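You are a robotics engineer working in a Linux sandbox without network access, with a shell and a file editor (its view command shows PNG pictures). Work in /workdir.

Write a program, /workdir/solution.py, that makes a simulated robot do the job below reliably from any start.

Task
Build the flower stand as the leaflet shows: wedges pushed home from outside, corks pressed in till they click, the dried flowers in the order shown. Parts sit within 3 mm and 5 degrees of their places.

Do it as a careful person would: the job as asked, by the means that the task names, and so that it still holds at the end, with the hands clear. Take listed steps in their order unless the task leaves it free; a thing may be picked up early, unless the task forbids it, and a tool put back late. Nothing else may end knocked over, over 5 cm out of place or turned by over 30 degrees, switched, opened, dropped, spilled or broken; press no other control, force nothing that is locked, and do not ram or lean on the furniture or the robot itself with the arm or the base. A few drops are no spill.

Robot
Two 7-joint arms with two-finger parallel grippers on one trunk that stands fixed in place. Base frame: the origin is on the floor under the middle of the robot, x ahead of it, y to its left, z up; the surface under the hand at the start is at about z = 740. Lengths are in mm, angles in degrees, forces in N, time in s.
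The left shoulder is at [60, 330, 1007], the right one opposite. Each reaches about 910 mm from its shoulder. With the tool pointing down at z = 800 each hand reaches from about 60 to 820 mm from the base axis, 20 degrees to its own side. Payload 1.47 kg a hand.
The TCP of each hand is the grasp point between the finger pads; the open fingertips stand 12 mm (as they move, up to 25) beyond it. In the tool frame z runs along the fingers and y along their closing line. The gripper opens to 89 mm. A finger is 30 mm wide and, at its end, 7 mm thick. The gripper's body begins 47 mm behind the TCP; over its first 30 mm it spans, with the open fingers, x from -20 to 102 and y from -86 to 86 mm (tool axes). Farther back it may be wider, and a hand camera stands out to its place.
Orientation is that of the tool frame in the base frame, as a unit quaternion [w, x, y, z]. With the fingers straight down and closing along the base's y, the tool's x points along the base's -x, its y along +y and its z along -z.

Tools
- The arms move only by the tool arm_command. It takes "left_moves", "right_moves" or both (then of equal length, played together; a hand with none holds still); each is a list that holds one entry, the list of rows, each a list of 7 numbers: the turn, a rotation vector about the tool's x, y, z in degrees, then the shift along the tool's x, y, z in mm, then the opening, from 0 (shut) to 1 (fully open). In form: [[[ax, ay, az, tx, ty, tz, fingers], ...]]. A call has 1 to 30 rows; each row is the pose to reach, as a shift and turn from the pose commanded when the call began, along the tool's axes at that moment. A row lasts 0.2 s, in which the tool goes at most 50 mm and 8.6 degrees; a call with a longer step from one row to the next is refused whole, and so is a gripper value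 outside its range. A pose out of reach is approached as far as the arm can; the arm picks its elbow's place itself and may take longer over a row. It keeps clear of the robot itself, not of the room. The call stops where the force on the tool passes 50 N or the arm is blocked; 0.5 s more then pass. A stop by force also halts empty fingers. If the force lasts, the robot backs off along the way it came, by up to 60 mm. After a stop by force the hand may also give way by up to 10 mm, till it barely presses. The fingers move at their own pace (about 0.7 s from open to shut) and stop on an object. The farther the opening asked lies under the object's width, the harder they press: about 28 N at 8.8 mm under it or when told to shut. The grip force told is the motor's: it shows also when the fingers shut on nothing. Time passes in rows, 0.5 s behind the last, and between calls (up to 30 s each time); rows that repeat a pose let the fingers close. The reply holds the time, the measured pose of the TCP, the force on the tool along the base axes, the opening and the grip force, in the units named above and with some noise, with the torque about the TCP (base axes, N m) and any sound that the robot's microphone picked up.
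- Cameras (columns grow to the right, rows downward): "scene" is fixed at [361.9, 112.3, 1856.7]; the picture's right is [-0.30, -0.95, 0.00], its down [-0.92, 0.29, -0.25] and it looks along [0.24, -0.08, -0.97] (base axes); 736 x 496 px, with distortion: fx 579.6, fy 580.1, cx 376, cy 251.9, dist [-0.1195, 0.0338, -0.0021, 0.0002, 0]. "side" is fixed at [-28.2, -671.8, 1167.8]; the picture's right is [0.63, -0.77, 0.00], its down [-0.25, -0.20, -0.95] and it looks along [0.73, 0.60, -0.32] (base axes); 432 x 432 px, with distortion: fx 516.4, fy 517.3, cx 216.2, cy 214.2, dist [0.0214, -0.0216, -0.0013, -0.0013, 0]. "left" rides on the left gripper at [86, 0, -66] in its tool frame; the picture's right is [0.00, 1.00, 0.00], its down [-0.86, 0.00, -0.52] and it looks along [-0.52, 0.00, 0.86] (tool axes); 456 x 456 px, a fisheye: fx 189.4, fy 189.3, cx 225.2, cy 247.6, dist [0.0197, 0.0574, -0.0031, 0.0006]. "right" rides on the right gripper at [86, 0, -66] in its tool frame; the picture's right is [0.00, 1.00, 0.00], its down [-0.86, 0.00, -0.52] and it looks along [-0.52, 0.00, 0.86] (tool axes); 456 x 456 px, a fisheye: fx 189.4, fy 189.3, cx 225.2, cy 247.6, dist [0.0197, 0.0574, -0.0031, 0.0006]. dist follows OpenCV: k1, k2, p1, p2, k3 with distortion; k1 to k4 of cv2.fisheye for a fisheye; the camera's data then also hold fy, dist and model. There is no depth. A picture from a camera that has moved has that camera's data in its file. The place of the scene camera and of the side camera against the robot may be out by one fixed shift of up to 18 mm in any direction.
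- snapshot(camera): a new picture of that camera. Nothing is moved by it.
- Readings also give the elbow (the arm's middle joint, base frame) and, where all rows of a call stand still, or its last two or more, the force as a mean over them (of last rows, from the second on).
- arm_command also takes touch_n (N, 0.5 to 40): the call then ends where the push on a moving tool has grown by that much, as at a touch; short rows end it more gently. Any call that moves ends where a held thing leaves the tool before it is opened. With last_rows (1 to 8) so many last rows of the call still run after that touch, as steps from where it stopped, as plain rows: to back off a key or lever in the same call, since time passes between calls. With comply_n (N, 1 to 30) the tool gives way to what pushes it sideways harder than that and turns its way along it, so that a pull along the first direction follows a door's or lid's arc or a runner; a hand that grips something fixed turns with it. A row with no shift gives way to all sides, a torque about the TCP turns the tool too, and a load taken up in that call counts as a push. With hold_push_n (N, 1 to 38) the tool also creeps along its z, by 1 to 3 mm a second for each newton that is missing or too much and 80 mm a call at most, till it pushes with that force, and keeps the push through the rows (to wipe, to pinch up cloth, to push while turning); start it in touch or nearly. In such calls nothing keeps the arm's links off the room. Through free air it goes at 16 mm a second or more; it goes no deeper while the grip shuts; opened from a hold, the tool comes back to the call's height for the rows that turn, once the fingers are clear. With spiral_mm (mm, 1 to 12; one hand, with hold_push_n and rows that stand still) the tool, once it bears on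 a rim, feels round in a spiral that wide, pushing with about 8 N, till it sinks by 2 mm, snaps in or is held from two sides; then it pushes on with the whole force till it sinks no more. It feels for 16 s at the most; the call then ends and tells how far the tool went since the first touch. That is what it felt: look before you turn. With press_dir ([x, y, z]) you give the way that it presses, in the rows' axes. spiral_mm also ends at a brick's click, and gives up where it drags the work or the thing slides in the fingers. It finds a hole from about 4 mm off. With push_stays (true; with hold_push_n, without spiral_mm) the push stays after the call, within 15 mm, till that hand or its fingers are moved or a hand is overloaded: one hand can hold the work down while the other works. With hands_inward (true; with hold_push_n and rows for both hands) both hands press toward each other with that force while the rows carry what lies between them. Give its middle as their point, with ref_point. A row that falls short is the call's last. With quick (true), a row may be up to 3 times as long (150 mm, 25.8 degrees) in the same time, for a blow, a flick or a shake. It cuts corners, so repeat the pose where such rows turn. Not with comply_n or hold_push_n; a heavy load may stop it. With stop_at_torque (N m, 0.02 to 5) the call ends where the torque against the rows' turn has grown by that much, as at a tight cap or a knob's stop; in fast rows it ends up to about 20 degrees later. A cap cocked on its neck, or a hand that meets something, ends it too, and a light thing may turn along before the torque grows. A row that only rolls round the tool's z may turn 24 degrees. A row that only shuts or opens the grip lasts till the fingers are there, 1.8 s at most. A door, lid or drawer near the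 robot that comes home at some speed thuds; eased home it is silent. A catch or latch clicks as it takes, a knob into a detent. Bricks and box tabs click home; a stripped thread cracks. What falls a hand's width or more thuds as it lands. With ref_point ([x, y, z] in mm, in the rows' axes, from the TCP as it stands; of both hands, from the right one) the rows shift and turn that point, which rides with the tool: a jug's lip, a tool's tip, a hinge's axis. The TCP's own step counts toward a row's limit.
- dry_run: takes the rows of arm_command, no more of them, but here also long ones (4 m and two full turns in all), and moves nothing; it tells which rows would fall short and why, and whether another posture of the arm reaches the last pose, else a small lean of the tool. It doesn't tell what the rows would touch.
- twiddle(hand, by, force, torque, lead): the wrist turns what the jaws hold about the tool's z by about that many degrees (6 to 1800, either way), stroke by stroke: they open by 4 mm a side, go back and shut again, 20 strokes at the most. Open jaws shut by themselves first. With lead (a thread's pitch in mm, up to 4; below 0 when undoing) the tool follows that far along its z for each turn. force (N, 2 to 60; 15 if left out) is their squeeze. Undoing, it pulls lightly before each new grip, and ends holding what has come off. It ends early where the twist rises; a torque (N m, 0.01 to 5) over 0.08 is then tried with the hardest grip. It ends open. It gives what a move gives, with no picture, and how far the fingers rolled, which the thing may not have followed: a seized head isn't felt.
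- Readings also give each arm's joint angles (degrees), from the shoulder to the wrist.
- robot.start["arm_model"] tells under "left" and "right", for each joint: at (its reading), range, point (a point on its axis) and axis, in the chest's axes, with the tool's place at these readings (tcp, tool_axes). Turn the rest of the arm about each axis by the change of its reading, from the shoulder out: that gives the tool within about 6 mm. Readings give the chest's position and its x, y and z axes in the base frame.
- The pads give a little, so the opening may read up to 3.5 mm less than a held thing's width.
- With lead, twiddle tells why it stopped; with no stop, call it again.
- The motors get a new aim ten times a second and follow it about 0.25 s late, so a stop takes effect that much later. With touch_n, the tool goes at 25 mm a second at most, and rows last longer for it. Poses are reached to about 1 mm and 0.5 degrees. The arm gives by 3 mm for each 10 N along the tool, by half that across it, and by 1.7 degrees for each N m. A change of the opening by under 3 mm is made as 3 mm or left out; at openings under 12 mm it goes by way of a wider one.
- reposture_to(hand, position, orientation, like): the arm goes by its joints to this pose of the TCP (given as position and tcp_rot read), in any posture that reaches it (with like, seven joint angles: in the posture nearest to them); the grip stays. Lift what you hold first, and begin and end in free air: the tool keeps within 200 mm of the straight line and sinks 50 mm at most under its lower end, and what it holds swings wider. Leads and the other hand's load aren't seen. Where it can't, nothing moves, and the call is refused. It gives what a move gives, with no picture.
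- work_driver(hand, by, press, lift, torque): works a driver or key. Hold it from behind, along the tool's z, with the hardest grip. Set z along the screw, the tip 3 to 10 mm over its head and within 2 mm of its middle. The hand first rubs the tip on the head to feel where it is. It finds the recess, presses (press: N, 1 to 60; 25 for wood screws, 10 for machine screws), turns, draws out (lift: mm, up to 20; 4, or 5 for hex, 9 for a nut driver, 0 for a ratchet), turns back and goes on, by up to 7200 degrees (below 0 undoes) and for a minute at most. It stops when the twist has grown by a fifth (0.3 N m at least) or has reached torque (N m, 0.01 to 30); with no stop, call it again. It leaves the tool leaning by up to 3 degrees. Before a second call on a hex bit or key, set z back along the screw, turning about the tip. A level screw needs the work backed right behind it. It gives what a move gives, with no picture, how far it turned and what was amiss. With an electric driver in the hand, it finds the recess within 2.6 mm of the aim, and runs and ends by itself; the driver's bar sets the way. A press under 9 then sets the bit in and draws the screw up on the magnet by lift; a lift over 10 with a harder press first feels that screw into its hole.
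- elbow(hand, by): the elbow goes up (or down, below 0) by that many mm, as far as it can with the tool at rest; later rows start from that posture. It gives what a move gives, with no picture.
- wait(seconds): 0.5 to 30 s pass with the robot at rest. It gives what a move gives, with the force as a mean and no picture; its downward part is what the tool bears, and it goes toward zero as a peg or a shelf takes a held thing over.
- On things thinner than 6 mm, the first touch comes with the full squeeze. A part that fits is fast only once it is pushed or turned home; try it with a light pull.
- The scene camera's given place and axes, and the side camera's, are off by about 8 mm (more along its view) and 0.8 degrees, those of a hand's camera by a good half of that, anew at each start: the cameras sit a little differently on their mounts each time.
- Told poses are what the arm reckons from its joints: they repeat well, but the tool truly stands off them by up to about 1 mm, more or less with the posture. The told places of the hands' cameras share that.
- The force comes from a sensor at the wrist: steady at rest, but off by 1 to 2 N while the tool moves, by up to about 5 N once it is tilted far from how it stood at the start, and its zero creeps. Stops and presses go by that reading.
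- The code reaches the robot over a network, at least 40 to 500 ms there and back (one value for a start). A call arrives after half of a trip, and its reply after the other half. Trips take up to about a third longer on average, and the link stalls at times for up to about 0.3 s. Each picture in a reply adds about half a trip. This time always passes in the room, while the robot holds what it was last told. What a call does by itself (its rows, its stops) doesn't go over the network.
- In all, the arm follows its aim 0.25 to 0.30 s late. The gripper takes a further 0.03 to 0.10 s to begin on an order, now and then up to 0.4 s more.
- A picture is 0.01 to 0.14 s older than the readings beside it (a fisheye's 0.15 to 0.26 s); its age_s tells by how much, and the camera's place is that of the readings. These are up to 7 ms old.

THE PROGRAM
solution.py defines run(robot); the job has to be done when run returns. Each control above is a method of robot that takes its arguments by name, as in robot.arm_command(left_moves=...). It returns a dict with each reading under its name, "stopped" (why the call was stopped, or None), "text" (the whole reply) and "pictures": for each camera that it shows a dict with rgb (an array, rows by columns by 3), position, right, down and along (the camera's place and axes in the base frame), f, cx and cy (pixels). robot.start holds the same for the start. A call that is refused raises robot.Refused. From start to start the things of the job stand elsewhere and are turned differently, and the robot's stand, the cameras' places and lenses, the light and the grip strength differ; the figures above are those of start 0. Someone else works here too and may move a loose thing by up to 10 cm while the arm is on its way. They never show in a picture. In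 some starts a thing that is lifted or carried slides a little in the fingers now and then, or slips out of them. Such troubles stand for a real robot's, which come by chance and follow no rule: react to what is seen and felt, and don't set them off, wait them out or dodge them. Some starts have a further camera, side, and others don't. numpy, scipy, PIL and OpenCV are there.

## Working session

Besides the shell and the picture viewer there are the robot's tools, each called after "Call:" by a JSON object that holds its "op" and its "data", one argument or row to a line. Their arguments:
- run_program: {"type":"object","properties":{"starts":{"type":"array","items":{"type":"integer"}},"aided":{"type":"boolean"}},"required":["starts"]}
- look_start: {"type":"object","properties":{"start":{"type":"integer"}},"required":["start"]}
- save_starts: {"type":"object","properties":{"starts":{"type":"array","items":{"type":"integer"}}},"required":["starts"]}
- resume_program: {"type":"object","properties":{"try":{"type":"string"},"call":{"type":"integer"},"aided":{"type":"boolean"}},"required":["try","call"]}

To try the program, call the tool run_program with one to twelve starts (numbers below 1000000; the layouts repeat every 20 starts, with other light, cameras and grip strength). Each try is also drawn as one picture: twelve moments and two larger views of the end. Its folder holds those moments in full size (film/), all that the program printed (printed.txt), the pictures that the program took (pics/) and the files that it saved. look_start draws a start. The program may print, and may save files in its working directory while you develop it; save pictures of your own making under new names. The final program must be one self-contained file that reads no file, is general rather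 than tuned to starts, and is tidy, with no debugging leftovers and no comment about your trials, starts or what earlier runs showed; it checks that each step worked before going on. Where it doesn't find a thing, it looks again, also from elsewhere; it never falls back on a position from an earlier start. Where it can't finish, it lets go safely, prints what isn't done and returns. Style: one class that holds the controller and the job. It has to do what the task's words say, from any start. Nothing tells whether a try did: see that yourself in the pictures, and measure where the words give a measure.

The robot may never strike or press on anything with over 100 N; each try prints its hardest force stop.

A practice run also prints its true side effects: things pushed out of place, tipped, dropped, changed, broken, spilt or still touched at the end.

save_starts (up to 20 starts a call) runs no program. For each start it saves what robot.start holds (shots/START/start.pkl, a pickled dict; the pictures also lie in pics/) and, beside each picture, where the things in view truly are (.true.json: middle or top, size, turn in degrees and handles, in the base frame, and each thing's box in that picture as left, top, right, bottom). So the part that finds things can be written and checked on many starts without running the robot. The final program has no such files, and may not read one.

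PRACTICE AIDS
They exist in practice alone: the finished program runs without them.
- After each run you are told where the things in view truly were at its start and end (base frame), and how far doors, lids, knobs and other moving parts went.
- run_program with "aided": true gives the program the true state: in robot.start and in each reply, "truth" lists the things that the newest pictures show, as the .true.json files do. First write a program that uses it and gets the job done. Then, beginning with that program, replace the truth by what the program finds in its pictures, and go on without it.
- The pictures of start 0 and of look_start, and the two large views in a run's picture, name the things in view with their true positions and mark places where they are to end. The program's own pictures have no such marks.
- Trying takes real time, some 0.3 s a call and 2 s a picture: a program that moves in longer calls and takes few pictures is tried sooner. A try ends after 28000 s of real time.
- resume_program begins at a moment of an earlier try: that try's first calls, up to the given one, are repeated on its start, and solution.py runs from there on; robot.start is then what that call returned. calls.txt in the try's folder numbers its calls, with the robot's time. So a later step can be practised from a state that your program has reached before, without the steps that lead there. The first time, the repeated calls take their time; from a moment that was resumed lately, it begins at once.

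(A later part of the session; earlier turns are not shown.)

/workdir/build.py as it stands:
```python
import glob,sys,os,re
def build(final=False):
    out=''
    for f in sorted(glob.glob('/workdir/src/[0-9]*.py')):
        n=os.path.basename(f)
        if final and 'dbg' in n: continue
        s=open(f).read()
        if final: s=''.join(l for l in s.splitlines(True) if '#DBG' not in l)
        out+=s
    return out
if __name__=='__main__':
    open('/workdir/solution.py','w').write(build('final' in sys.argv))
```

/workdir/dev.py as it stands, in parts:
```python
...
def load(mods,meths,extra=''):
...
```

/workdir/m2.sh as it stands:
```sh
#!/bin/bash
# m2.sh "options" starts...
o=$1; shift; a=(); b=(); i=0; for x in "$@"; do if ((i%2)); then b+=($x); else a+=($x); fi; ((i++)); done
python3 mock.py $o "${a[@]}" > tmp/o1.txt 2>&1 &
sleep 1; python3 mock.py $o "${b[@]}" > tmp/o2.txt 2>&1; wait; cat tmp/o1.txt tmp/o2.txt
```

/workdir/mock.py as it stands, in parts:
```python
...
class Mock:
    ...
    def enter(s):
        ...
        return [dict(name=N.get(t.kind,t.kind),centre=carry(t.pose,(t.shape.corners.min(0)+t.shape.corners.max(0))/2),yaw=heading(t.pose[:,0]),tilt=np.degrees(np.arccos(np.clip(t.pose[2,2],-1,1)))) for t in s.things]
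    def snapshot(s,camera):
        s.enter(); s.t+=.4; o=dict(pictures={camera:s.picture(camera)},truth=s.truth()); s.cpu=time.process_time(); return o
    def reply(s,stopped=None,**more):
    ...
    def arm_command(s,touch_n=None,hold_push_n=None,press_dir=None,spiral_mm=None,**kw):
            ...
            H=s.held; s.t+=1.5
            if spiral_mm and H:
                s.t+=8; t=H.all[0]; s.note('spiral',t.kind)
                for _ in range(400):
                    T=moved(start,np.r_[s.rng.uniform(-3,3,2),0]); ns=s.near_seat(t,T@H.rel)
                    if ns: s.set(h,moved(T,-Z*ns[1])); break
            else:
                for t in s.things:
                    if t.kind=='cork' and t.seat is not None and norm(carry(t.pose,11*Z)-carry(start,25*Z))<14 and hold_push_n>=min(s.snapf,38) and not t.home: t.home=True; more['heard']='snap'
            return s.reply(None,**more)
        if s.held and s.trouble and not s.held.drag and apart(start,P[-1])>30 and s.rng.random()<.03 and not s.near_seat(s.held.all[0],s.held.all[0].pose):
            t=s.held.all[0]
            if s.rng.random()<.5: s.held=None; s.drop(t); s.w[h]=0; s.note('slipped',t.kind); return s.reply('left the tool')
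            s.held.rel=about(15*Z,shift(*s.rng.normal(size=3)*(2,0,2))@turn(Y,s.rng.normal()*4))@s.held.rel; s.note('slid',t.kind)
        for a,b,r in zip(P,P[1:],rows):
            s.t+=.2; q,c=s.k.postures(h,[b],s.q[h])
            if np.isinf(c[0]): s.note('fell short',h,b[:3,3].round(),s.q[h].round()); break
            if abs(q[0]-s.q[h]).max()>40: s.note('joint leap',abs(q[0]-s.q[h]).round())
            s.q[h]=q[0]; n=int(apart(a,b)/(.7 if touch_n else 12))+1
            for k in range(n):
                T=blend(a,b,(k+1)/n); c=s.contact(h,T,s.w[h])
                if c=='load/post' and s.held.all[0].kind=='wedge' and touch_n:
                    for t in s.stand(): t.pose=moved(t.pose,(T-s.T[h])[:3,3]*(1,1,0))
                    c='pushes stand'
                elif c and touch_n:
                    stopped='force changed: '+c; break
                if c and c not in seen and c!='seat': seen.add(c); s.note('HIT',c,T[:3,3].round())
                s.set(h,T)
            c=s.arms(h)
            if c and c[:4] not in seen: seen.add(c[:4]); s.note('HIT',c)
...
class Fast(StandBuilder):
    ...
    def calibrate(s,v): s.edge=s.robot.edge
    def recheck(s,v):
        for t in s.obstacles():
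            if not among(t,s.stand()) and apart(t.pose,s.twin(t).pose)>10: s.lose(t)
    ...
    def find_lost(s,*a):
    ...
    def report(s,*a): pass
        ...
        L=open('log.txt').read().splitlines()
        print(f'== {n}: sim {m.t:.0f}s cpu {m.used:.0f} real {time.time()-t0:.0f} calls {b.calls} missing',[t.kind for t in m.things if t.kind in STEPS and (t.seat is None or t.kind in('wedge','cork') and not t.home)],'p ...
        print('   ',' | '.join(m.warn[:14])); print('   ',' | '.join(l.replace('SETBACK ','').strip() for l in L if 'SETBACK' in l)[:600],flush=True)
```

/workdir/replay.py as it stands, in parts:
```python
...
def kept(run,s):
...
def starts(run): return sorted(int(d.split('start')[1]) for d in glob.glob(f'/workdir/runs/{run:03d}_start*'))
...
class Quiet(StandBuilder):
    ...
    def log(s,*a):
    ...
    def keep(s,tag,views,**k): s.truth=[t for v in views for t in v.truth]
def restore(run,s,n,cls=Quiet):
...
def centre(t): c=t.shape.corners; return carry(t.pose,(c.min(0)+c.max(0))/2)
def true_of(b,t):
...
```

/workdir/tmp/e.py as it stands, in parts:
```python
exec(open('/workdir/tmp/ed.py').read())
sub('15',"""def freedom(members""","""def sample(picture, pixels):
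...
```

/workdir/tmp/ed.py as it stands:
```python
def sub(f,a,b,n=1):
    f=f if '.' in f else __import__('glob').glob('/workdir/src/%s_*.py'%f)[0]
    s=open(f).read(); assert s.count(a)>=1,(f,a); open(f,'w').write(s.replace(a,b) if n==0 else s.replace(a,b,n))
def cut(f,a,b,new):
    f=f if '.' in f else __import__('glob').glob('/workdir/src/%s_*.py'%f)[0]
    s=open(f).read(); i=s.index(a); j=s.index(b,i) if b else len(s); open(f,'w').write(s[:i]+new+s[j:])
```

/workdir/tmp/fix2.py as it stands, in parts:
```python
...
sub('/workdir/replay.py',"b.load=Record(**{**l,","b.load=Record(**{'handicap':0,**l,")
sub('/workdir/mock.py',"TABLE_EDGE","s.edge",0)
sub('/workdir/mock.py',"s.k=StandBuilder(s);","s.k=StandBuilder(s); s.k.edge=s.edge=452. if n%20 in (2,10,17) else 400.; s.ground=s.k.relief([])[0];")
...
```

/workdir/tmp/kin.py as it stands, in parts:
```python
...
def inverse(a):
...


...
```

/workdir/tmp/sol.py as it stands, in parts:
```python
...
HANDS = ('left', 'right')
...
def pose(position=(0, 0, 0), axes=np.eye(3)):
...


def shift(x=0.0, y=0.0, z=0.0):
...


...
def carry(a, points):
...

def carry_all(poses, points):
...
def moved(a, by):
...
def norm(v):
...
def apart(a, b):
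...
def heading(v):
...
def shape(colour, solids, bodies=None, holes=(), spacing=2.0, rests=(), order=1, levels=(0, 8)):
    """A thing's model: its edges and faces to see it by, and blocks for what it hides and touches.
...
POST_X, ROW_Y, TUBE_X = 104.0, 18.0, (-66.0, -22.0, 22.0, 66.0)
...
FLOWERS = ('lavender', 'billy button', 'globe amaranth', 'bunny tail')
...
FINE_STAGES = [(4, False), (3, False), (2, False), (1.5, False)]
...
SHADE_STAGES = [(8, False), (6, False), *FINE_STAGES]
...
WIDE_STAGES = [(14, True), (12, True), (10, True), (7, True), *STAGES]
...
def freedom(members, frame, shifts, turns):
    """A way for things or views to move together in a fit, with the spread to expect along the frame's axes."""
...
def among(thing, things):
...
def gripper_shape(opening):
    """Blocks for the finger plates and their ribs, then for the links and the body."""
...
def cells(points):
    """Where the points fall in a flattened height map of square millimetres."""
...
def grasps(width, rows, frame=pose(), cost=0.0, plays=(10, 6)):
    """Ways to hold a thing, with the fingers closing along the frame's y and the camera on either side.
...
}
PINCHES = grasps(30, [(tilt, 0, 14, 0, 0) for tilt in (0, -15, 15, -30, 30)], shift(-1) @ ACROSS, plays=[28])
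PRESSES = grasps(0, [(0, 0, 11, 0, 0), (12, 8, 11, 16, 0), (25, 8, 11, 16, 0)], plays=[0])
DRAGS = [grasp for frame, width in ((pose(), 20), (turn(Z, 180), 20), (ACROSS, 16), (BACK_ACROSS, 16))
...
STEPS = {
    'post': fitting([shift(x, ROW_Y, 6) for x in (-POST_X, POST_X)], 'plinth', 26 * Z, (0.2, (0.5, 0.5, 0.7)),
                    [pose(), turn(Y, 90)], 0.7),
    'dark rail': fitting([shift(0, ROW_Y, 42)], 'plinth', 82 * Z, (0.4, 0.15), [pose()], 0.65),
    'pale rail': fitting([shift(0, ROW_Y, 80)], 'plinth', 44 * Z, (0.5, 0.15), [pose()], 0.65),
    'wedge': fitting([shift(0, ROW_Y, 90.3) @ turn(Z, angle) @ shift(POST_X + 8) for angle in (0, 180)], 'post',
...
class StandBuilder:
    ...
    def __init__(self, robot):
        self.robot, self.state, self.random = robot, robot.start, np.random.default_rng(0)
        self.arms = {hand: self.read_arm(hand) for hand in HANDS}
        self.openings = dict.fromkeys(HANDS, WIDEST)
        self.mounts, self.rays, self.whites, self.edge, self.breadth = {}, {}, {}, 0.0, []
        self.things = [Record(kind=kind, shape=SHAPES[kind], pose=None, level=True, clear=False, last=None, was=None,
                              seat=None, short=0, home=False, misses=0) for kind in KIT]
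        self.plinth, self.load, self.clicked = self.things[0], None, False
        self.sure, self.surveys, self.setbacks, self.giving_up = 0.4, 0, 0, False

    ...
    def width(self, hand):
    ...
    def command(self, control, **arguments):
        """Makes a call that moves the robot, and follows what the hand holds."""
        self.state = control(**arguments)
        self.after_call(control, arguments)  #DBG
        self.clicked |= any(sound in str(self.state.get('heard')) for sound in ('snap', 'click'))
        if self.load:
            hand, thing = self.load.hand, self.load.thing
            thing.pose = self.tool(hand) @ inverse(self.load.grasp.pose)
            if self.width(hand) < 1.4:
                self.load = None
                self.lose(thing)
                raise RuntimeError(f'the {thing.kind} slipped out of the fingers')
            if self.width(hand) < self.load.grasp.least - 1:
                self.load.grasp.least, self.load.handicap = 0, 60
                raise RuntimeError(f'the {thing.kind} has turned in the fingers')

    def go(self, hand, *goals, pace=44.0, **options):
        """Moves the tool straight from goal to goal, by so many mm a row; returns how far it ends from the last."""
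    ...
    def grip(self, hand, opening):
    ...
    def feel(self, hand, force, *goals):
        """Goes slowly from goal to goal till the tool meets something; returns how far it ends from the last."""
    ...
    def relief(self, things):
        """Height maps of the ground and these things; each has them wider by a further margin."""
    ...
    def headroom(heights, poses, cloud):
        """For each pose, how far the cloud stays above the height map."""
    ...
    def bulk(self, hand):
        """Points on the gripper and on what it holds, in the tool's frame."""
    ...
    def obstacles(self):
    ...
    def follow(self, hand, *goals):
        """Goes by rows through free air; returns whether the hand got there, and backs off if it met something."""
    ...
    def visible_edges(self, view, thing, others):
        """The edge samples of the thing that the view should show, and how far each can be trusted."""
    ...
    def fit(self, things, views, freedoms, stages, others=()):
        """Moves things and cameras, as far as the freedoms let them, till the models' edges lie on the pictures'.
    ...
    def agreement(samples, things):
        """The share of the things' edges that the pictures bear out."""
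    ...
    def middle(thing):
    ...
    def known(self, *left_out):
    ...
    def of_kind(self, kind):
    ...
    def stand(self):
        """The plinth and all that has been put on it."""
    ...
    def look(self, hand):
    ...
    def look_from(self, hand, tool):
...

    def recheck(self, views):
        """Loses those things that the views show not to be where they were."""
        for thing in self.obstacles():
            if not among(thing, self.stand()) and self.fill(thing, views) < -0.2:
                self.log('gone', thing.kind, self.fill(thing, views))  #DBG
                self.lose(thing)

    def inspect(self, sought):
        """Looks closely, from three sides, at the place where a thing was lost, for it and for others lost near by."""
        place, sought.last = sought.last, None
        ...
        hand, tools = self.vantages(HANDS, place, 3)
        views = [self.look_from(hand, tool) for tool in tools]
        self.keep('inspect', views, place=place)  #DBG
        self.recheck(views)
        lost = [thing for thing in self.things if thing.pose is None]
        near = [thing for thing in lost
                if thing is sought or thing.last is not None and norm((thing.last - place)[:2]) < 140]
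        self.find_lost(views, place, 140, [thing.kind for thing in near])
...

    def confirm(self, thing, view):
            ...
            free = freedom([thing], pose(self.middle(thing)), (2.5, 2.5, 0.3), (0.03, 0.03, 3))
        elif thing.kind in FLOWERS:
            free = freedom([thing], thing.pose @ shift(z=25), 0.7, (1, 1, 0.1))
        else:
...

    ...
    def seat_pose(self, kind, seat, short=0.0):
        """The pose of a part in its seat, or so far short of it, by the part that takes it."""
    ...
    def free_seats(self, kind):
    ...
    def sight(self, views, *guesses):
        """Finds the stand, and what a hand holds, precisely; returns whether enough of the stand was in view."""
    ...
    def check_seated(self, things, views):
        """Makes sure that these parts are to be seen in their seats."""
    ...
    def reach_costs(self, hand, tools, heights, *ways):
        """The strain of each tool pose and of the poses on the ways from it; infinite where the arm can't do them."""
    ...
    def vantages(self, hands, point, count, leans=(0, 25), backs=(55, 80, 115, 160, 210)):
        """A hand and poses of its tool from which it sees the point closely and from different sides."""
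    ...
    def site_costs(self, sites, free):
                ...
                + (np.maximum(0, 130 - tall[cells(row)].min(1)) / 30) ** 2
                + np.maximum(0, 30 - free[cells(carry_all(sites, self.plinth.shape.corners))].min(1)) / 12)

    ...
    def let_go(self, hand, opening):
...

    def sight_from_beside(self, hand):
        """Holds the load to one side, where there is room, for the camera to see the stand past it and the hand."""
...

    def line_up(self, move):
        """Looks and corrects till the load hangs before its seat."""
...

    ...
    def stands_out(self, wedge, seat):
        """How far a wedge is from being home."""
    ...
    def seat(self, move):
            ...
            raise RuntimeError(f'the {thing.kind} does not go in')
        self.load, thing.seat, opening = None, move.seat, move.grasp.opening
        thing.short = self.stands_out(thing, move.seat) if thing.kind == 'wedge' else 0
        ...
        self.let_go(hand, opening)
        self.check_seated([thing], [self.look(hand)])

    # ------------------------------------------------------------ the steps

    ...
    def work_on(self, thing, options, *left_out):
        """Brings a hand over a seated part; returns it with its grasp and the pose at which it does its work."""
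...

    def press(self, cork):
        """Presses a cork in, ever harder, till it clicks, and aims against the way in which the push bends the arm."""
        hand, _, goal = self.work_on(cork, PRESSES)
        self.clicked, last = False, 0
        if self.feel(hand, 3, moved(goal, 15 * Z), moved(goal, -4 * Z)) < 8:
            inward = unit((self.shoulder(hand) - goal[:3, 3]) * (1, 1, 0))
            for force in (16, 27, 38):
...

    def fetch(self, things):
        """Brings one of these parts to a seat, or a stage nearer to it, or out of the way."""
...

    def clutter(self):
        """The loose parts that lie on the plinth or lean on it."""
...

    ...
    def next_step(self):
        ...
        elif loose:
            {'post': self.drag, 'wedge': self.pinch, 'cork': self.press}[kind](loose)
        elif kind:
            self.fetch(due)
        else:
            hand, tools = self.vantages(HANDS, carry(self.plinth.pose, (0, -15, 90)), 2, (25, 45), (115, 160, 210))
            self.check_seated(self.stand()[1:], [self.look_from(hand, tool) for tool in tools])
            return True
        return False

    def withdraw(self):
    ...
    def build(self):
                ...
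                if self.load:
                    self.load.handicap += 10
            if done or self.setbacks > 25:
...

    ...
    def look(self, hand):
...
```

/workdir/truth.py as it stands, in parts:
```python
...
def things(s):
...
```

```bash
cd /workdir; cat > tmp/e1.py <<'EOF'
exec(open('/workdir/tmp/ed.py').read())
# 1 flower release
cut('60',"        if thing.kind in FLOWERS:\n            *steps, opening","        self.check_seated([thing], [self.look(hand)])\n\n    # ---",
"""        self.let_go(hand, 2 * thing.shape.corners[:, 0].max() + 5 if thing.kind in FLOWERS else move.grasp.opening)
""")
sub('60',"self.load, thing.seat, opening = None, move.seat, move.grasp.opening","self.load, thing.seat = None, move.seat")
# 2 nudge
sub('17',"PRESSES = ","NUDGES = grasps(0, [(tilt, 14 + NUDGE, 9, -15, 0) for tilt in (0, 15, 30)], plays=(60, 30))\nPRESSES = ")
sub('17',"PINCHES = ","NUDGE = 16.0\nPINCHES = ")
sub('25',"self.plinth, self.load, self.clicked = self.things[0], None, False","self.plinth, self.load, self.clicked, self.jolted = self.things[0], None, False, []")
sub('60',"    def press(self, cork):",'''    def nudge(self, wedge):
        """Pushes a wedge home with the side of the shut fingers, for the tubes leave no room behind the post."""
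        hand, grasp, beside = self.work_on(wedge, NUDGES)
        self.log('nudge out %.1f' % self.stands_out(wedge, wedge.seat))  #DBG
        if self.feel(hand, 4, beside) < 2.5:
            self.grip(hand, 0)
            self.feel(hand, 5, moved(beside, -(NUDGE + 2.5) * self.seat_pose('wedge', wedge.seat)[:3, 0]))
            self.go(hand, beside, pace=8)
        self.let_go(hand, grasp.opening)
        self.check_seated([wedge], [self.look(hand)])
        self.log('nudged %.1f' % self.stands_out(wedge, wedge.seat))  #DBG
        if self.stands_out(wedge, wedge.seat) > 1.5:
            raise RuntimeError('the wedge is not home')
        wedge.short, wedge.home = 0, True
        self.jolted = [other for other in self.jolted if other is not wedge]

    def press(self, cork):''')
sub('60','''        """Presses a cork in, ever harder, till it clicks, and aims against the way in which the push bends the arm."""
''','''        """Presses a cork in, ever harder, till it clicks, and aims against the way in which the push bends the arm.

        The snap jolts the wedges, so each is down for up to two nudges at the end.
        """
''')
sub('60',"        self.clicked, last = False, 0\n","        self.clicked, self.jolted, last = False, 2 * self.of_kind('wedge'), 0\n")
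sub('60',"""            {'post': self.drag, 'wedge': self.pinch, 'cork': self.press}[kind](loose)
        elif kind:
            self.fetch(due)
        else:
            hand, tools = self.vantages(HANDS, carry(self.plinth.pose, (0, -15, 90)), 2, (25, 45), (115, 160, 210))
            self.check_seated(self.stand()[1:], [self.look_from(hand, tool) for tool in tools])
            return True
        return False
""","""            push = self.pinch if len(self.free_seats('tube')) == len(TUBE_X) else self.nudge
            {'post': self.drag, 'wedge': push, 'cork': self.press}[kind](loose)
        elif kind:
            self.fetch(due)
        elif self.jolted:
            self.nudge(self.jolted.pop())
        else:
            self.check_stand()
            return True
        return False
""")
sub('60',"    def clutter(self):",'''    def check_stand(self):
        """Looks at the whole stand from two sides, and makes sure that every part is in its place."""
        hand, tools = self.vantages(HANDS, carry(self.plinth.pose, (0, -15, 90)), 2, (25, 45), (115, 160, 210))
        self.check_seated(self.stand()[1:], [self.look_from(hand, tool) for tool in tools])
        self.log('wedges', [round(self.stands_out(wedge, wedge.seat), 1) for wedge in self.of_kind('wedge')])  #DBG
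        self.jolted = [wedge for wedge in self.of_kind('wedge') if self.stands_out(wedge, wedge.seat) > 1.8]
        if self.jolted:
            raise RuntimeError('a wedge is not home')

    def clutter(self):''')
# 3 sight from beside
cut('60',"    def sight_from_beside","    def line_up",'''    def stand_in_view(self, hand, tool):
        """How many of the stand's edge samples the camera would see with the loaded tool at this pose."""
        lens, gripper = self.robot.start['pictures'][hand], gripper_shape(round(self.width(hand)))
        view = Record(pose=tool @ self.mounts[hand], lens=lens, rgb=lens['rgb'], gripper=Record(pose=tool, shape=gripper))
        return sum(self.visible_edges(view, thing, self.known(thing, self.load.thing)).trust.sum()
                   for thing in self.stand())

    def sight_from_beside(self, hand):
        """Holds the load to one side, and if need be higher or farther back, for the camera to see the stand."""
        tool, heights = self.tool(hand), self.relief(self.obstacles())[-1]
        shifts = np.array([side * tool[:3, 1] + away for away in (0, 90 * Z, -90 * tool[:3, 2]) for side in (-60, 60)])
        ways = np.array([[moved(tool, share * by) for share in (0.3, 0.5, 0.75, 1)] for by in shifts])
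        costs = self.reach_costs(hand, ways[:, -1], heights) + norm(shifts) / 8
        costs += [max(0, 130 - self.stand_in_view(hand, way[-1])) / 6 for way in ways]
        costs[[self.headroom(heights, way, self.bulk(hand)).min() < 3 for way in ways]] = np.inf
        self.log('beside', costs.round(1), [round(self.stand_in_view(hand, way[-1])) for way in ways])  #DBG
        if costs.min() < np.inf:
            self.follow(hand, ways[costs.argmin(), -1])
        self.sight([self.look(hand)])
        self.follow(hand, tool)

''')
# 4 trays
sub('52',"    def recheck(self, views):",'''    def follow_tray(self, tray, views):
        """Fits a tray anew, for it may have been pushed a little, and with it what lies on it."""
        fits = []
        for spread, stages in ((0.1, FINE_STAGES), (1, SHADE_STAGES), (1, WIDE_STAGES)):
            trial = Record(**vars(tray))
            free = freedom([trial], tray.pose, spread * np.array([6, 6, 0.05]), spread * np.array([0.02, 0.02, 2]))
            samples = self.fit([trial], views, [free], stages, self.known(tray))
            seen = sum(edges.trust.sum() for edges in samples)
            fits.append((self.agreement(samples, [trial]) - spread * (0.08 + 10 / (seen + 10)), trial.pose))
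        motion = max(fits, key=lambda fit: fit[0])[1] @ inverse(tray.pose)
        self.log('tray', tray.kind, round(seen), np.round([fit[0] for fit in fits], 2), (carry(motion, tray.pose[:3, 3]) - tray.pose[:3, 3]).round(1))  #DBG
        if norm(carry(motion @ tray.pose, tray.shape.corners) - carry(tray.pose, tray.shape.corners)).max() > 2.5:
            for thing in [other for other in self.obstacles() if not among(other, self.stand())
                          and np.abs(carry(inverse(tray.pose), self.middle(other))[:2]).max() < 120]:
                thing.pose = motion @ thing.pose

    def recheck(self, views):''')
sub('52',"""        self.keep('inspect', views, place=place)  #DBG
""","""        self.keep('inspect', views, place=place)  #DBG
        for tray in self.known():
            if 'tray' in tray.kind and norm(self.middle(tray) - place) < 200:
                self.follow_tray(tray, views)
""")
# 5 slip
sub('32',"""        if self.load:
            hand, thing = self.load.hand, self.load.thing
""","""        if self.load:
            hand, thing = self.load.hand, self.load.thing
            if 'left the tool' in (self.state['stopped'] or ''):
                self.state = {**self.robot.wait(seconds=1), 'stopped': self.state['stopped']}
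""")
# 6 site costs
sub('55',"+ np.maximum(0, 30 - free[cells(carry_all(sites, self.plinth.shape.corners))].min(1)) / 12)","+ (np.maximum(0, 45 - free[cells(carry_all(sites, self.plinth.shape.corners))].min(1)) / 18) ** 2)")
# 7
sub('60',"self.load.handicap += 10","self.load.handicap += 6")
EOF
python3 tmp/e1.py; python3 build.py; python3 tmp/lint.py; grep -h "left the tool\|leaves\|left the" runs/011_start*/log.txt | cut -c1-260 | head -5
cat > tmp/t1.py <<'EOF'
from replay import *
for s in starts(11):
    R=kept(11,s)
    for n,k in R.K.items():
        if k['tag']!='inspect': continue
        b,views,k=restore(11,s,n); place=k['more']['place']
        for t in b.known():
            if 'tray' in t.kind and norm(b.middle(t)-place)<200:
                tr=true_of(b,t)
                if tr is None: print('no truth',t.kind,set(x['name'] for x in b.truth)); continue
                e=lambda: '%s y%.1f'%((centre(t)-tr['centre'])[:2].round(1),(heading(t.pose[:,0])-tr['yaw']+90)%180-90)
                e0=e(); b.follow_tray(t,views); print(s,n,b.lines[-1],e0,'->',e() if e()!=e0 else '')
EOF
timeout 550 ./py tmp/t1.py 2>&1 | cut -c1-170 | head -70
```

```text
long 1850 122         view = Record(pose=tool @ self.mounts[hand], lens=lens, rgb=lens['rgb'], gripper=Record(pose=tool, shape=gripper))
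once: ['run', '__init__']
2158 lines
 137.1    #60 l rows5 [554.9 456.5 823.3] lean 15 J [-32  14  17 132   0  20 -15] F [-0.3, 0.3, -0.5] T [-0.06, -0.07, -0.01] w 0.0 stopped in row 5 (left hand): the held thing left the tool; the commanded pose is now the measured one 
 800.2    #350 r rows22 [ 582.5 -412.9  934.8] lean 16 J [ 15  21 -22  96  -5  73 -53] F [0.7, -0.1, 0.3] T [0.02, 0.12, 0.01] w 0.0 stopped in row 7 (right hand): the held thing left the tool; the commanded pose is now the measured one thud
 249.2    #120 l rows5 [644.3 339.3 823.6] lean 15 J [  5  24  -6 116   5  25  -5] F [-0.6, -0.1, 0.1] T [0.02, -0.08, 0.0] w 7.6 stopped in row 5 (left hand): the held thing left the tool; the commanded pose is now the measured one 
no truth parts tray {'lavender stem', 'bunny tail stem', 'wedge', 'stand plinth', 'dark rail', 'stepped post', 'globe amaranth stem', 'slate sign', 'billy button stem', '
no truth parts tray {'lavender stem', 'bunny tail stem', 'wedge', 'stand plinth', 'dark rail', 'stepped post', 'globe amaranth stem', 'slate sign', 'billy button stem', '
no truth parts tray {'lavender stem', 'bunny tail stem', 'wedge', 'stand plinth', 'dark rail', 'stepped post', 'globe amaranth stem', 'slate sign', 'billy button stem', '
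no truth parts tray {'lavender stem', 'bunny tail stem', 'wedge', 'stand plinth', 'dark rail', 'stepped post', 'globe amaranth stem', 'slate sign', 'billy button stem', '
no truth parts tray {'lavender stem', 'bunny tail stem', 'wedge', 'stand plinth', 'dark rail', 'stepped post', 'globe amaranth stem', 'slate sign', 'billy button stem', '
no truth parts tray {'lavender stem', 'bunny tail stem', 'wedge', 'stand plinth', 'dark rail', 'stepped post', 'globe amaranth stem', 'slate sign', 'billy button stem', '
no truth parts tray {'lavender stem', 'bunny tail stem', 'wedge', 'stand plinth', 'dark rail', 'stepped post', 'globe amaranth stem', 'slate sign', 'billy button stem', '
no truth parts tray {'lavender stem', 'bunny tail stem', 'wedge', 'stand plinth', 'dark rail', 'stepped post', 'globe amaranth stem', 'slate sign', 'billy button stem', '
no truth parts tray {'lavender stem', 'bunny tail stem', 'wedge', 'stand plinth', 'dark rail', 'stepped post', 'globe amaranth stem', 'slate sign', 'billy button stem', '
no truth rail tray {'lavender stem', 'bunny tail stem', 'wedge', 'stand plinth', 'dark rail', 'stepped post', 'globe amaranth stem', 'slate sign', 'billy button stem', 'p
no truth parts tray {'lavender stem', 'bunny tail stem', 'wedge', 'stand plinth', 'dark rail', 'stepped post', 'globe amaranth stem', 'slate sign', 'billy button stem', '
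no truth parts tray {'lavender stem', 'bunny tail stem', 'wedge', 'stand plinth', 'dark rail', 'stepped post', 'globe amaranth stem', 'slate sign', 'billy button stem', '
no truth parts tray {'lavender stem', 'bunny tail stem', 'wedge', 'stand plinth', 'dark rail', 'stepped post', 'globe amaranth stem', 'slate sign', 'billy button stem', '
no truth parts tray {'lavender stem', 'bunny tail stem', 'wedge', 'stand plinth', 'dark rail', 'stepped post', 'globe amaranth stem', 'slate sign', 'billy button stem', '
no truth parts tray {'lavender stem', 'bunny tail stem', 'wedge', 'stand plinth', 'dark rail', 'stepped post', 'globe amaranth stem', 'slate sign', 'billy button stem', '
no truth rail tray {'lavender stem', 'bunny tail stem', 'wedge', 'stand plinth', 'dark rail', 'stepped post', 'globe amaranth stem', 'slate sign', 'billy button stem', 'p
no truth parts tray {'lavender stem', 'bunny tail stem', 'wedge', 'stand plinth', 'dark rail', 'stepped post', 'globe amaranth stem', 'slate sign', 'billy button stem', '
no truth parts tray {'lavender stem', 'bunny tail stem', 'wedge', 'stand plinth', 'dark rail', 'stepped post', 'globe amaranth stem', 'slate sign', 'billy button stem', '
no truth parts tray {'lavender stem', 'bunny tail stem', 'wedge', 'stand plinth', 'dark rail', 'stepped post', 'globe amaranth stem', 'slate sign', 'billy button stem', '
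no truth parts tray {'lavender stem', 'bunny tail stem', 'wedge', 'stand plinth', 'dark rail', 'stepped post', 'globe amaranth stem', 'slate sign', 'billy button stem', '
no truth parts tray {'lavender stem', 'bunny tail stem', 'wedge', 'stand plinth', 'dark rail', 'stepped post', 'globe amaranth stem', 'slate sign', 'billy button stem', '
no truth parts tray {'lavender stem', 'bunny tail stem', 'wedge', 'stand plinth', 'dark rail', 'stepped post', 'globe amaranth stem', 'slate sign', 'billy button stem', '
no truth parts tray {'lavender stem', 'bunny tail stem', 'wedge', 'stand plinth', 'dark rail', 'stepped post', 'globe amaranth stem', 'slate sign', 'billy button stem', '
no truth parts tray {'lavender stem', 'bunny tail stem', 'wedge', 'stand plinth', 'dark rail', 'stepped post', 'globe amaranth stem', 'slate sign', 'billy button stem', '
no truth parts tray {'lavender stem', 'bunny tail stem', 'wedge', 'stand plinth', 'dark rail', 'stepped post', 'globe amaranth stem', 'slate sign', 'billy button stem', '
no truth parts tray {'lavender stem', 'bunny tail stem', 'wedge', 'stand plinth', 'dark rail', 'stepped post', 'globe amaranth stem', 'slate sign', 'billy button stem', '
no truth parts tray {'lavender stem', 'bunny tail stem', 'wedge', 'stand plinth', 'dark rail', 'stepped post', 'globe amaranth stem', 'slate sign', 'billy button stem', '
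no truth parts tray {'lavender stem', 'bunny tail stem', 'wedge', 'stand plinth', 'dark rail', 'stepped post', 'globe amaranth stem', 'slate sign', 'billy button stem', '
no truth parts tray {'lavender stem', 'bunny tail stem', 'wedge', 'stand plinth', 'dark rail', 'stepped post', 'globe amaranth stem', 'slate sign', 'billy button stem', '
no truth parts tray {'lavender stem', 'bunny tail stem', 'wedge', 'stand plinth', 'dark rail', 'stepped post', 'globe amaranth stem', 'slate sign', 'billy button stem', '
no truth parts tray {'lavender stem', 'bunny tail stem', 'wedge', 'stand plinth', 'dark rail', 'stepped post', 'globe amaranth stem', 'slate sign', 'billy button stem', '
no truth parts tray {'lavender stem', 'bunny tail stem', 'wedge', 'stand plinth', 'dark rail', 'stepped post', 'globe amaranth stem', 'slate sign', 'billy button stem', '
no truth parts tray {'lavender stem', 'bunny tail stem', 'wedge', 'stand plinth', 'dark rail', 'stepped post', 'globe amaranth stem', 'slate sign', 'billy button stem', '
no truth parts tray {'lavender stem', 'bunny tail stem', 'wedge', 'stand plinth', 'dark rail', 'stepped post', 'globe amaranth stem', 'slate sign', 'billy button stem', '
no truth parts tray {'lavender stem', 'bunny tail stem', 'wedge', 'stand plinth', 'dark rail', 'stepped post', 'globe amaranth stem', 'slate sign', 'billy button stem', '
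no truth parts tray {'lavender stem', 'bunny tail stem', 'wedge', 'stand plinth', 'dark rail', 'stepped post', 'globe amaranth stem', 'slate sign', 'billy button stem', '
no truth parts tray {'lavender stem', 'bunny tail stem', 'wedge', 'stand plinth', 'dark rail', 'stepped post', 'globe amaranth stem', 'slate sign', 'billy button stem', '
no truth parts tray {'lavender stem', 'bunny tail stem', 'wedge', 'stand plinth', 'dark rail', 'stepped post', 'globe amaranth stem', 'slate sign', 'billy button stem', '
no truth rail tray {'lavender stem', 'bunny tail stem', 'wedge', 'stand plinth', 'dark rail', 'stepped post', 'globe amaranth stem', 'slate sign', 'billy button stem', 'p
no truth parts tray {'lavender stem', 'bunny tail stem', 'wedge', 'stand plinth', 'dark rail', 'stepped post', 'globe amaranth stem', 'slate sign', 'billy button stem', '
no truth parts tray {'lavender stem', 'bunny tail stem', 'wedge', 'stand plinth', 'dark rail', 'stepped post', 'globe amaranth stem', 'slate sign', 'billy button stem', '
no truth parts tray {'lavender stem', 'bunny tail stem', 'wedge', 'stand plinth', 'dark rail', 'stepped post', 'globe amaranth stem', 'slate sign', 'billy button stem', '
no truth parts tray {'lavender stem', 'bunny tail stem', 'wedge', 'stand plinth', 'dark rail', 'stepped post', 'globe amaranth stem', 'slate sign', 'billy button stem', '
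no truth parts tray {'lavender stem', 'bunny tail stem', 'wedge', 'stand plinth', 'dark rail', 'stepped post', 'globe amaranth stem', 'slate sign', 'billy button stem', '
no truth rail tray {'lavender stem', 'bunny tail stem', 'wedge', 'stand plinth', 'dark rail', 'stepped post', 'globe amaranth stem', 'slate sign', 'billy button stem', 'p
no truth parts tray {'lavender stem', 'bunny tail stem', 'wedge', 'stand plinth', 'dark rail', 'stepped post', 'globe amaranth stem', 'slate sign', 'billy button stem', '
no truth parts tray {'lavender stem', 'bunny tail stem', 'wedge', 'stand plinth', 'dark rail', 'stepped post', 'globe amaranth stem', 'slate sign', 'billy button stem', '
no truth parts tray {'lavender stem', 'bunny tail stem', 'wedge', 'stand plinth', 'dark rail', 'stepped post', 'globe amaranth stem', 'slate sign', 'billy button stem', '
no truth parts tray {'lavender stem', 'bunny tail stem', 'wedge', 'stand plinth', 'dark rail', 'stepped post', 'globe amaranth stem', 'slate sign', 'billy button stem', '
no truth parts tray {'lavender stem', 'bunny tail stem', 'wedge', 'stand plinth', 'dark rail', 'stepped post', 'globe amaranth stem', 'slate sign', 'billy button stem', '
no truth parts tray {'lavender stem', 'bunny tail stem', 'wedge', 'stand plinth', 'dark rail', 'stepped post', 'globe amaranth stem', 'slate sign', 'billy button stem', '
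no truth parts tray {'lavender stem', 'bunny tail stem', 'wedge', 'stand plinth', 'dark rail', 'stepped post', 'globe amaranth stem', 'slate sign', 'billy button stem', '
no truth parts tray {'lavender stem', 'bunny tail stem', 'wedge', 'stand plinth', 'dark rail', 'stepped post', 'globe amaranth stem', 'slate sign', 'billy button stem', '
no truth rail tray {'lavender stem', 'bunny tail stem', 'wedge', 'stand plinth', 'dark rail', 'stepped post', 'globe amaranth stem', 'slate sign', 'billy button stem', 'p
no truth parts tray {'lavender stem', 'bunny tail stem', 'wedge', 'stand plinth', 'dark rail', 'stepped post', 'globe amaranth stem', 'slate sign', 'billy button stem', '
no truth parts tray {'lavender stem', 'bunny tail stem', 'wedge', 'stand plinth', 'dark rail', 'stepped post', 'globe amaranth stem', 'slate sign', 'billy button stem', '
no truth parts tray {'lavender stem', 'bunny tail stem', 'wedge', 'stand plinth', 'dark rail', 'stepped post', 'globe amaranth stem', 'slate sign', 'billy button stem', '
no truth parts tray {'lavender stem', 'bunny tail stem', 'wedge', 'stand plinth', 'dark rail', 'stepped post', 'globe amaranth stem', 'slate sign', 'billy button stem', '
no truth parts tray {'lavender stem', 'bunny tail stem', 'wedge', 'stand plinth', 'dark rail', 'stepped post', 'globe amaranth stem', 'slate sign', 'billy button stem', '
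no truth parts tray {'lavender stem', 'bunny tail stem', 'wedge', 'stand plinth', 'dark rail', 'stepped post', 'globe amaranth stem', 'slate sign', 'billy button stem', '
no truth parts tray {'lavender stem', 'bunny tail stem', 'wedge', 'stand plinth', 'dark rail', 'stepped post', 'globe amaranth stem', 'slate sign', 'billy button stem', '
no truth parts tray {'lavender stem', 'bunny tail stem', 'wedge', 'stand plinth', 'dark rail', 'stepped post', 'globe amaranth stem', 'slate sign', 'billy button stem', '
no truth parts tray {'lavender stem', 'bunny tail stem', 'wedge', 'stand plinth', 'dark rail', 'stepped post', 'globe amaranth stem', 'slate sign', 'billy button stem', '
no truth parts tray {'lavender stem', 'bunny tail stem', 'wedge', 'stand plinth', 'dark rail', 'stepped post', 'globe amaranth stem', 'slate sign', 'billy button stem', '
no truth parts tray {'lavender stem', 'bunny tail stem', 'wedge', 'stand plinth', 'dark rail', 'stepped post', 'globe amaranth stem', 'slate sign', 'billy button stem', '
no truth parts tray {'lavender stem', 'bunny tail stem', 'wedge', 'stand plinth', 'dark rail', 'stepped post', 'globe amaranth stem', 'slate sign', 'billy button stem', '
no truth parts tray {'lavender stem', 'bunny tail stem', 'wedge', 'stand plinth', 'dark rail', 'stepped post', 'globe amaranth stem', 'slate sign', 'billy button stem', '
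no truth parts tray {'lavender stem', 'bunny tail stem', 'wedge', 'stand plinth', 'dark rail', 'stepped post', 'globe amaranth stem', 'slate sign', 'billy button stem', '
no truth parts tray {'lavender stem', 'bunny tail stem', 'wedge', 'stand plinth', 'dark rail', 'stepped post', 'globe amaranth stem', 'slate sign', 'billy button stem', '
```

```bash
cd /workdir; cat > tmp/t1.py <<'EOF'
from replay import *
for s in starts(11):
    R=kept(11,s); out=[]
    for n,k in R.K.items():
        if k['tag']!='inspect': continue
        b,views,k=restore(11,s,n); place=k['more']['place']
        for t in b.known():
            if 'tray' in t.kind and norm(b.middle(t)-place)<200:
                p=t.pose; b.follow_tray(t,views); l=b.lines[-1].replace('tray ','')
                out.append('k%d %s %s'%(n,l,'MOVED') if t.pose is not p else 'k%d:%s'%(n,l[l.index('[')+1:l.index(']')].replace('0.','.')))
    print(s,' | '.join(out),flush=True)
EOF
timeout 550 ./py tmp/t1.py 2>&1 | cut -c1-900
```

```text
61 k18:.6  .53 .53 | k19:.61 .54 .54 | k38:.64 .56 .56 | k51:.62 .54 .54 | k61:.54 .46 .46
62 k18:.52 .44 .43 | k19:.56 .49 .49
63 k21:.44 .37 .37 | k22:.57 .48 .48
68 k11:.5  .42 .42 | k19:.58 .5  .5  | k20:.56 .48 .48
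72 k3:.56 .47 .48 | k26:.51 .42 .42 | k27:.55 .47 .47 | k37:.6  .53 .53 | k74:.49 .41 .41 | k75:.62 .54 .54 | k76:.59 .51 .5 
73 k25:.58 .5  .5  | k26:.56 .48 .48 | k46:.59 .51 .51 | k47:.58 .5  .51 | k62:.57 .49 .49 | k68:.51 .43 .43 | k80:.49 .41 .4  | k82:.57 .48 .48
74 k23:.46 .38 .38 | k24:.53 .44 .45 | k58:.53 .46 .46 | k68:.52 .45 .45
75 k21:.52 .45 .45 | k22:.54 .46 .46 | k50:.62 .55 .55 | k63:.41 .33 .33 | k64:.53 .45 .45 | k65:.49 .41 .41
76 k16:.57 .49 .49 | k26:.63 .55 .55 | k37:.6  .52 .52 | k38:.62 .54 .54 | k51:.57 .49 .49 | k52:.56 .49 .49 | k67:.59 .51 .51
77 k21:.43 .35 .35 | k26:.51 .43 .43 | k27:.52 .44 .45 | k49:.54 .47 .47 | k63:.52 .43 .44 | k64:.45 .38 .38 | k65:.43 .35 .35
78 k19:.46 .38 .37 | k20:.58 .49 .49
79 k16:.43 .35 .35 | k21:.55 .47 .47 | k22:.57 .5  .5  | k31:.6  .53 .53 | k47 parts 1524 [0.54 0.49 0.49] [ 0.7 -4.9 -0. ] MOVED | k55 parts 1656 [0.56 0.5  0.5 ] [ 0.4 -5.2 -0. ] MOVED | k57 parts 1610 [0.53 0.47 0.47] [ 0.6 -5.2 -0. ] MOVED | k64 parts 869 [0.63 0.58 0.58] [ 1.4 -4.4 -0. ] MOVED | k66 parts 1572 [0.32 0.48 0.48] [ 0.7 -5.8  0. ] MOVED | k72 parts 1316 [0.32 0.48 0.48] [ 0.6 -5.6  0. ] MOVED | k81 parts 1009 [0.6  0.56 0.56] [ 1.3 -4.9 -0. ] MOVED | k82 parts 1041 [0.6  0.56 0.56] [ 1.2 -5.1 -0. ] MOVED | k83 parts 1005 [0.6  0.56 0.56] [ 1.2 -4.9 -0. ] MOVED | k84 parts 1002 [0.61 0.58 0.58] [ 1.1 -5.1 -0. ] MOVED | k86 parts 903 [0.36 0.54 0.54] [ 1.5 -6.4  0. ] MOVED | k108 parts 1546 [0.62 0.56 0.56] [ 0.7 -4.7 -0. ] MOVED
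```

```bash
cd /workdir; cat > tmp/e2.py <<'EOF'
exec(open('/workdir/tmp/ed.py').read())
cut('52',"    def follow_tray","    def recheck",'''    def follow_tray(self, tray, views):
        """Fits a tray anew, for it may have been pushed a little, and with it what lies on it."""
        found, corners = Record(**vars(tray)), tray.shape.corners
        free = freedom([found], tray.pose, (6, 6, 0.05), (0.02, 0.02, 2))
        borne = self.agreement(self.fit([found], views, [free], SHADE_STAGES, self.known(tray)), [found])
        self.log('tray', tray.kind, np.round([borne], 2), (found.pose - tray.pose)[:3, 3].round(1))  #DBG
        if borne > 0.35 and norm(carry(found.pose, corners) - carry(tray.pose, corners)).max() > 2.5:
            to_tray = inverse(tray.pose)
            for thing in self.known(*self.stand()):
                if np.abs(carry(to_tray, self.middle(thing))[:2]).max() < 120:
                    thing.pose = found.pose @ to_tray @ thing.pose

''')
sub('60',"""        lens, gripper = self.robot.start['pictures'][hand], gripper_shape(round(self.width(hand)))
        view = Record(pose=tool @ self.mounts[hand], lens=lens, rgb=lens['rgb'], gripper=Record(pose=tool, shape=gripper))
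""","""        lens = self.robot.start['pictures'][hand]
        view = Record(pose=tool @ self.mounts[hand], lens=lens, rgb=lens['rgb'],
                      gripper=Record(pose=tool, shape=gripper_shape(round(self.width(hand)))))
""")
m='/workdir/mock.py'
sub(m,"""                if c=='load/post' and""","""                if c=='gripper/wedge' and touch_n and s.w[h]<1 and abs((b-a)[2,3])<1:
                    t=min([t for t in s.things if t.kind=='wedge'],key=lambda t:apart(t.pose,T)); home=s.plinth.pose@STEPS['wedge'].seats[t.seat]; d=(T-s.T[h])[:3,3]*(1,1,0)
                    if (inverse(home)@t.pose)[0,3]>.3: t.pose=moved(t.pose,d)
                    else:
                        for t in s.stand(): t.pose=moved(t.pose,d)
                    c=None
                elif c=='load/post' and""")
sub(m,"t.home=True; more['heard']='snap'","""
                        t.home=True; more['heard']='snap'
                        for o in s.things:
                            if o.kind=='wedge': o.pose=o.pose@shift(s.rng.uniform(0,1.2))""")
sub(m,"    def snapshot(s,camera):","    def wait(s,seconds): s.enter(); s.t+=seconds; return s.reply()\n    def snapshot(s,camera):")
sub(m,"    def recheck(s,v):","    def follow_tray(s,t,v): pass\n    def recheck(s,v):")
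sub(m,"'parks',sum(","'out',[round((inverse(m.plinth.pose@STEPS['wedge'].seats[t.seat])@t.pose)[0,3],1) for t in m.things if t.kind=='wedge' and t.seat is not None],'parks',sum(")
EOF
python3 tmp/e2.py; python3 build.py; python3 tmp/lint.py
cat >> tmp/t1.py <<'EOF'
b,views,k=restore(11,79,108); place=k['more']['place']
for t in b.known():
    if 'tray' in t.kind and norm(b.middle(t)-place)<200: b.follow_tray(t,views)
b.find_lost(views,place,140,['sign']); b.report('x',b.of_kind('sign')); print(b.lines)
EOF
(timeout 550 ./py tmp/t1.py 2>&1 | cut -c1-700) & python3 mock.py fast 0 1; wait; grep -h "nudge\|beside" tmp/mock0/log.txt | cut -c1-150
```

```text
once: ['run', '__init__']
2155 lines
61 k18:.61 | k19:.63 | k38:.65 | k51:.63 | k61:.55
62 k18:.53 | k19:.58
63 k21:.46 | k22:.57
68 k11:.51 | k19:.59 | k20:.57
72 k3:.56 | k26:.52 | k27:.56 | k37:.63 | k74:.51 | k75:.63 | k76:.6
73 k25:.59 | k26:.56 | k46:.6 | k47:.59 | k62:.58 | k68:.51 | k80:.5 | k82:.58
74 k23:.47 | k24:.54 | k58:.55 | k68:.54
75 k21:.54 | k22:.55 | k50:.63 | k63:.43 | k64:.54 | k65:.5
76 k16:.58 | k26:.65 | k37:.6 | k38:.63 | k51:.58 | k52:.58 | k67:.6
77 k21:.44 | k26:.52 | k27:.53 | k49:.56 | k63:.53 | k64:.47 | k65 parts [0.45] [1.  0.2 0. ] MOVED
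78 k19:.47 | k20:.59
79 k16 rail [0.45] [ 0.6 -1.3 -0. ] MOVED | k21:.56 | k22:.59 | k31:.62 | k47 parts [0.57] [ 0.7 -5.5  0. ] MOVED | k55 parts [0.58] [ 0.5 -5.6  0. ] MOVED | k57 parts [0.55] [ 0.6 -5.6 -0. ] MOVED | k64 parts [0.67] [ 1.7 -4.7 -0. ] MOVED | k66 parts [0.57] [ 0.7 -5.8  0. ] MOVED | k72 parts [0.57] [ 0.6 -5.6  0. ] MOVED | k81 parts [0.65] [ 1.5 -5.4  0. ] MOVED | k82 parts [0.65] [ 1.3 -5.6  0. ] MOVED | k83 parts [0.65] [ 1.4 -5.4  0. ] MOVED | k84 parts [0.67] [ 1.2 -5.6  0. ] MOVED | k86 parts [0.63] [ 1.5 -6.4  0. ] MOVED | k108 parts [0.64] [ 0.6 -4.9  0. ] MOVED
['tray parts tray [0.64] [ 0.6 -4.9  0. ]', 'laid out sign fill -0.97 edges 0.55', '  x sign (501.0 -177.8 762.8) y-89 t0L ERR[1.0 -0.8 -0.2 y0 t0]']
The flower stand is built.
== 0: sim 1011s cpu 54 real 67 calls 434 missing [] out [np.float64(-0.3), np.float64(0.3)] parks 2
    
    
The flower stand is built.
== 1: sim 1020s cpu 49 real 62 calls 441 missing [] out [np.float64(-0.1), np.float64(0.2)] parks 2
    
    
 131.2 beside [ 7.7  7.7 13.7 13.7 13.7 13.8] [262, 290, 187, 203, 231, 251]
 159.7 beside [ 7.7  7.7 13.7 13.7 13.7 13.8] [358, 343, 306, 281, 353, 322]
 958.6 nudge out 3.5
 968.3 nudged 0.3
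 973.9 nudge out 2.3
 983.7 nudged -0.3
```

```bash
cd /workdir; sed -i 's/corners)).max() > 2.5:/corners)).max() > 3.5:/' src/52_track.py; sed -i "s/'out',\[round((inverse(m.plinth.pose@STEPS\['wedge'\].seats\[t.seat\])@t.pose)\[0,3\],1)/'out',[round(float((inverse(m.plinth.pose@STEPS['wedge'].seats[t.seat])@t.pose)[0,3]),1)/" mock.py; ./m2.sh fast 2 3 4 5 6 7 8 9 10 11 12 13 14 15 2>&1 | grep -v "^ *$" | grep -v "is built" | cut -c1-260
```

```text
Still running in the background as job /tmp/bash_jobs.1000/1cd361de908e (pid 4066).
```

```bash
cat /tmp/bash_jobs.1000/1cd361de908e/stdout; cd /workdir; ./m2.sh fast 16 17 18 19 2>&1 | grep -v "^ *$" | grep -v "is built" | cut -c1-260;  ./m2.sh "" 19 2 2>&1 | grep -v "^ *$" | cut -c1-260; grep -h "nudge\|beside\|wedges\|skipped" tmp/mock19/log.txt tmp/mock2/log.txt | cut -c1-150
```

```text
== 2: sim 772s cpu 44 real 57 calls 350 missing [] out [0.2, -0.3] parks 0
== 4: sim 839s cpu 36 real 47 calls 375 missing [] out [-0.3, 0.3] parks 1
== 6: sim 1063s cpu 79 real 95 calls 458 missing [] out [0.1, -0.3] parks 4
    305 OPEN HIT gripper/table | 360 OPEN HIT gripper/table | 360 HIT gripper/table [674.  69. 767.] | 426 HIT gripper/table [702. -49. 767.] | 426 OPEN HIT gripper/table
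== 8: sim 959s cpu 51 real 66 calls 418 missing [] out [0.2, -0.0] parks 2
== 10: sim 887s cpu 41 real 55 calls 395 missing [] out [0.1, 0.2] parks 1
== 12: sim 1390s cpu 120 real 142 calls 555 missing [] out [0.2, 0.3] parks 7
    424 OPEN HIT gripper/table | 424 HIT gripper/table [433.  72. 765.] | 698 fell short right [ 733. -546.  913.] [-21.  66.  14.  24. -13.  91.   5.]
== 14: sim 882s cpu 45 real 60 calls 395 missing [] out [0.1, -0.2] parks 0
== 3: sim 985s cpu 53 real 70 calls 425 missing [] out [0.3, 0.1] parks 2
== 5: sim 1247s cpu 87 real 106 calls 517 missing [] out [-0.0, 0.3] parks 6
    329 OPEN HIT gripper/table | 329 HIT gripper/table [638. 155. 767.] | 1130 HIT gripper/table [640. 150. 765.]
== 7: sim 1114s cpu 78 real 97 calls 458 missing [] out [0.2, 0.2] parks 3
== 9: sim 1251s cpu 99 real 118 calls 516 missing [] out [0.1, -0.3] parks 6
    346 OPEN HIT gripper/table | 346 HIT gripper/table [738. 395. 767.] | 402 OPEN HIT gripper/table | 402 HIT gripper/table [663.  79. 767.] | 481 HIT gripper/table [630. 154. 767.]
== 11: sim 997s cpu 63 real 79 calls 423 missing [] out [-0.1, -0.2] parks 2
== 13: sim 1124s cpu 96 real 113 calls 460 missing [] out [-0.2, -0.2] parks 4
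== 15: sim 1112s cpu 81 real 100 calls 482 missing [] out [-0.3, -0.2] parks 5
== 16: sim 1005s cpu 57 real 77 calls 434 missing [] out [-0.2, 0.2] parks 2
    242 HIT gripper/table [ 439. -155.  765.]
== 18: sim 957s cpu 55 real 72 calls 408 missing [] out [0.1, -0.2] parks 1
== 17: sim 1003s cpu 59 real 78 calls 441 missing [] out [0.0, -0.1] parks 1
== 19: sim 849s cpu 51 real 69 calls 382 missing [] out [-0.3, -0.0] parks 1
The flower stand is built.
== 19: sim 1147s cpu 127 real 172 calls 489 missing [] out [-0.0, -0.3] parks 2
    385 HIT pushes stand [653.  -5. 864.] | 394 HIT pushes stand [647.   2. 865.]
    316.0 there is no clear way | 1013.4 the sign is not where it was
The flower stand is built.
== 2: sim 989s cpu 113 real 153 calls 427 missing [] out [0.3, 0.0] parks 0
    267 HIT pushes stand [ 621. -168.  864.] | 278 HIT pushes stand [ 617. -152.  863.] | 326 HIT pushes stand [533. 147. 868.]
    850.0 the sign is not where it was
 150.2 beside [ 7.7  7.7 13.8 13.8 13.8 13.8] [269, 292, 188, 204, 233, 252]
 177.8 beside [ 7.7  7.7 13.8 13.8 13.8 13.8] [361, 341, 308, 281, 353, 324]
 182.7 beside [ 7.7  7.7 13.8 13.8 13.8 13.8] [361, 343, 308, 283, 354, 324]
 886.4 sight skipped 48
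 886.4 beside [14.9  inf 36.1  inf  inf 13.9] [88, 109, 0, 0, 373, 334]
 937.6 sight skipped 38
 937.6 beside [21.6  inf 35.7 35.6  inf 13.8] [48, 111, 0, 0, 390, 258]
1078.8 nudge out 2.3
1089.8 nudged -0.4
1103.7 nudge out 2.6
1114.5 nudged -0.1
1135.9 wedges [np.float64(0.1), np.float64(-0.3)]
 149.6 beside [ 7.7  7.6 13.7 13.7 13.7 13.7] [249, 291, 184, 204, 227, 250]
 179.5 beside [ 7.7  7.6 13.8 13.7 13.8 13.7] [352, 331, 350, 320, 350, 320]
 184.4 beside [ 7.7  7.6 13.8 13.7 13.8 13.7] [353, 330, 353, 320, 353, 320]
 771.6 sight skipped 34
 771.6 beside [27.6  8.2 36.1 31.1 14.3 14.2] [20, 162, 0, 29, 219, 277]
 929.2 nudge out 2.7
 940.1 nudged 0.2
 946.6 nudge out 1.9
 957.4 nudged 0.1
 974.9 wedges [np.float64(0.1), np.float64(0.2)]
```

```bash
cd /workdir; python3 build.py; python3 tmp/lint.py; cp -r src src_bak7
```

```text
once: ['run', '__init__']
2155 lines
```

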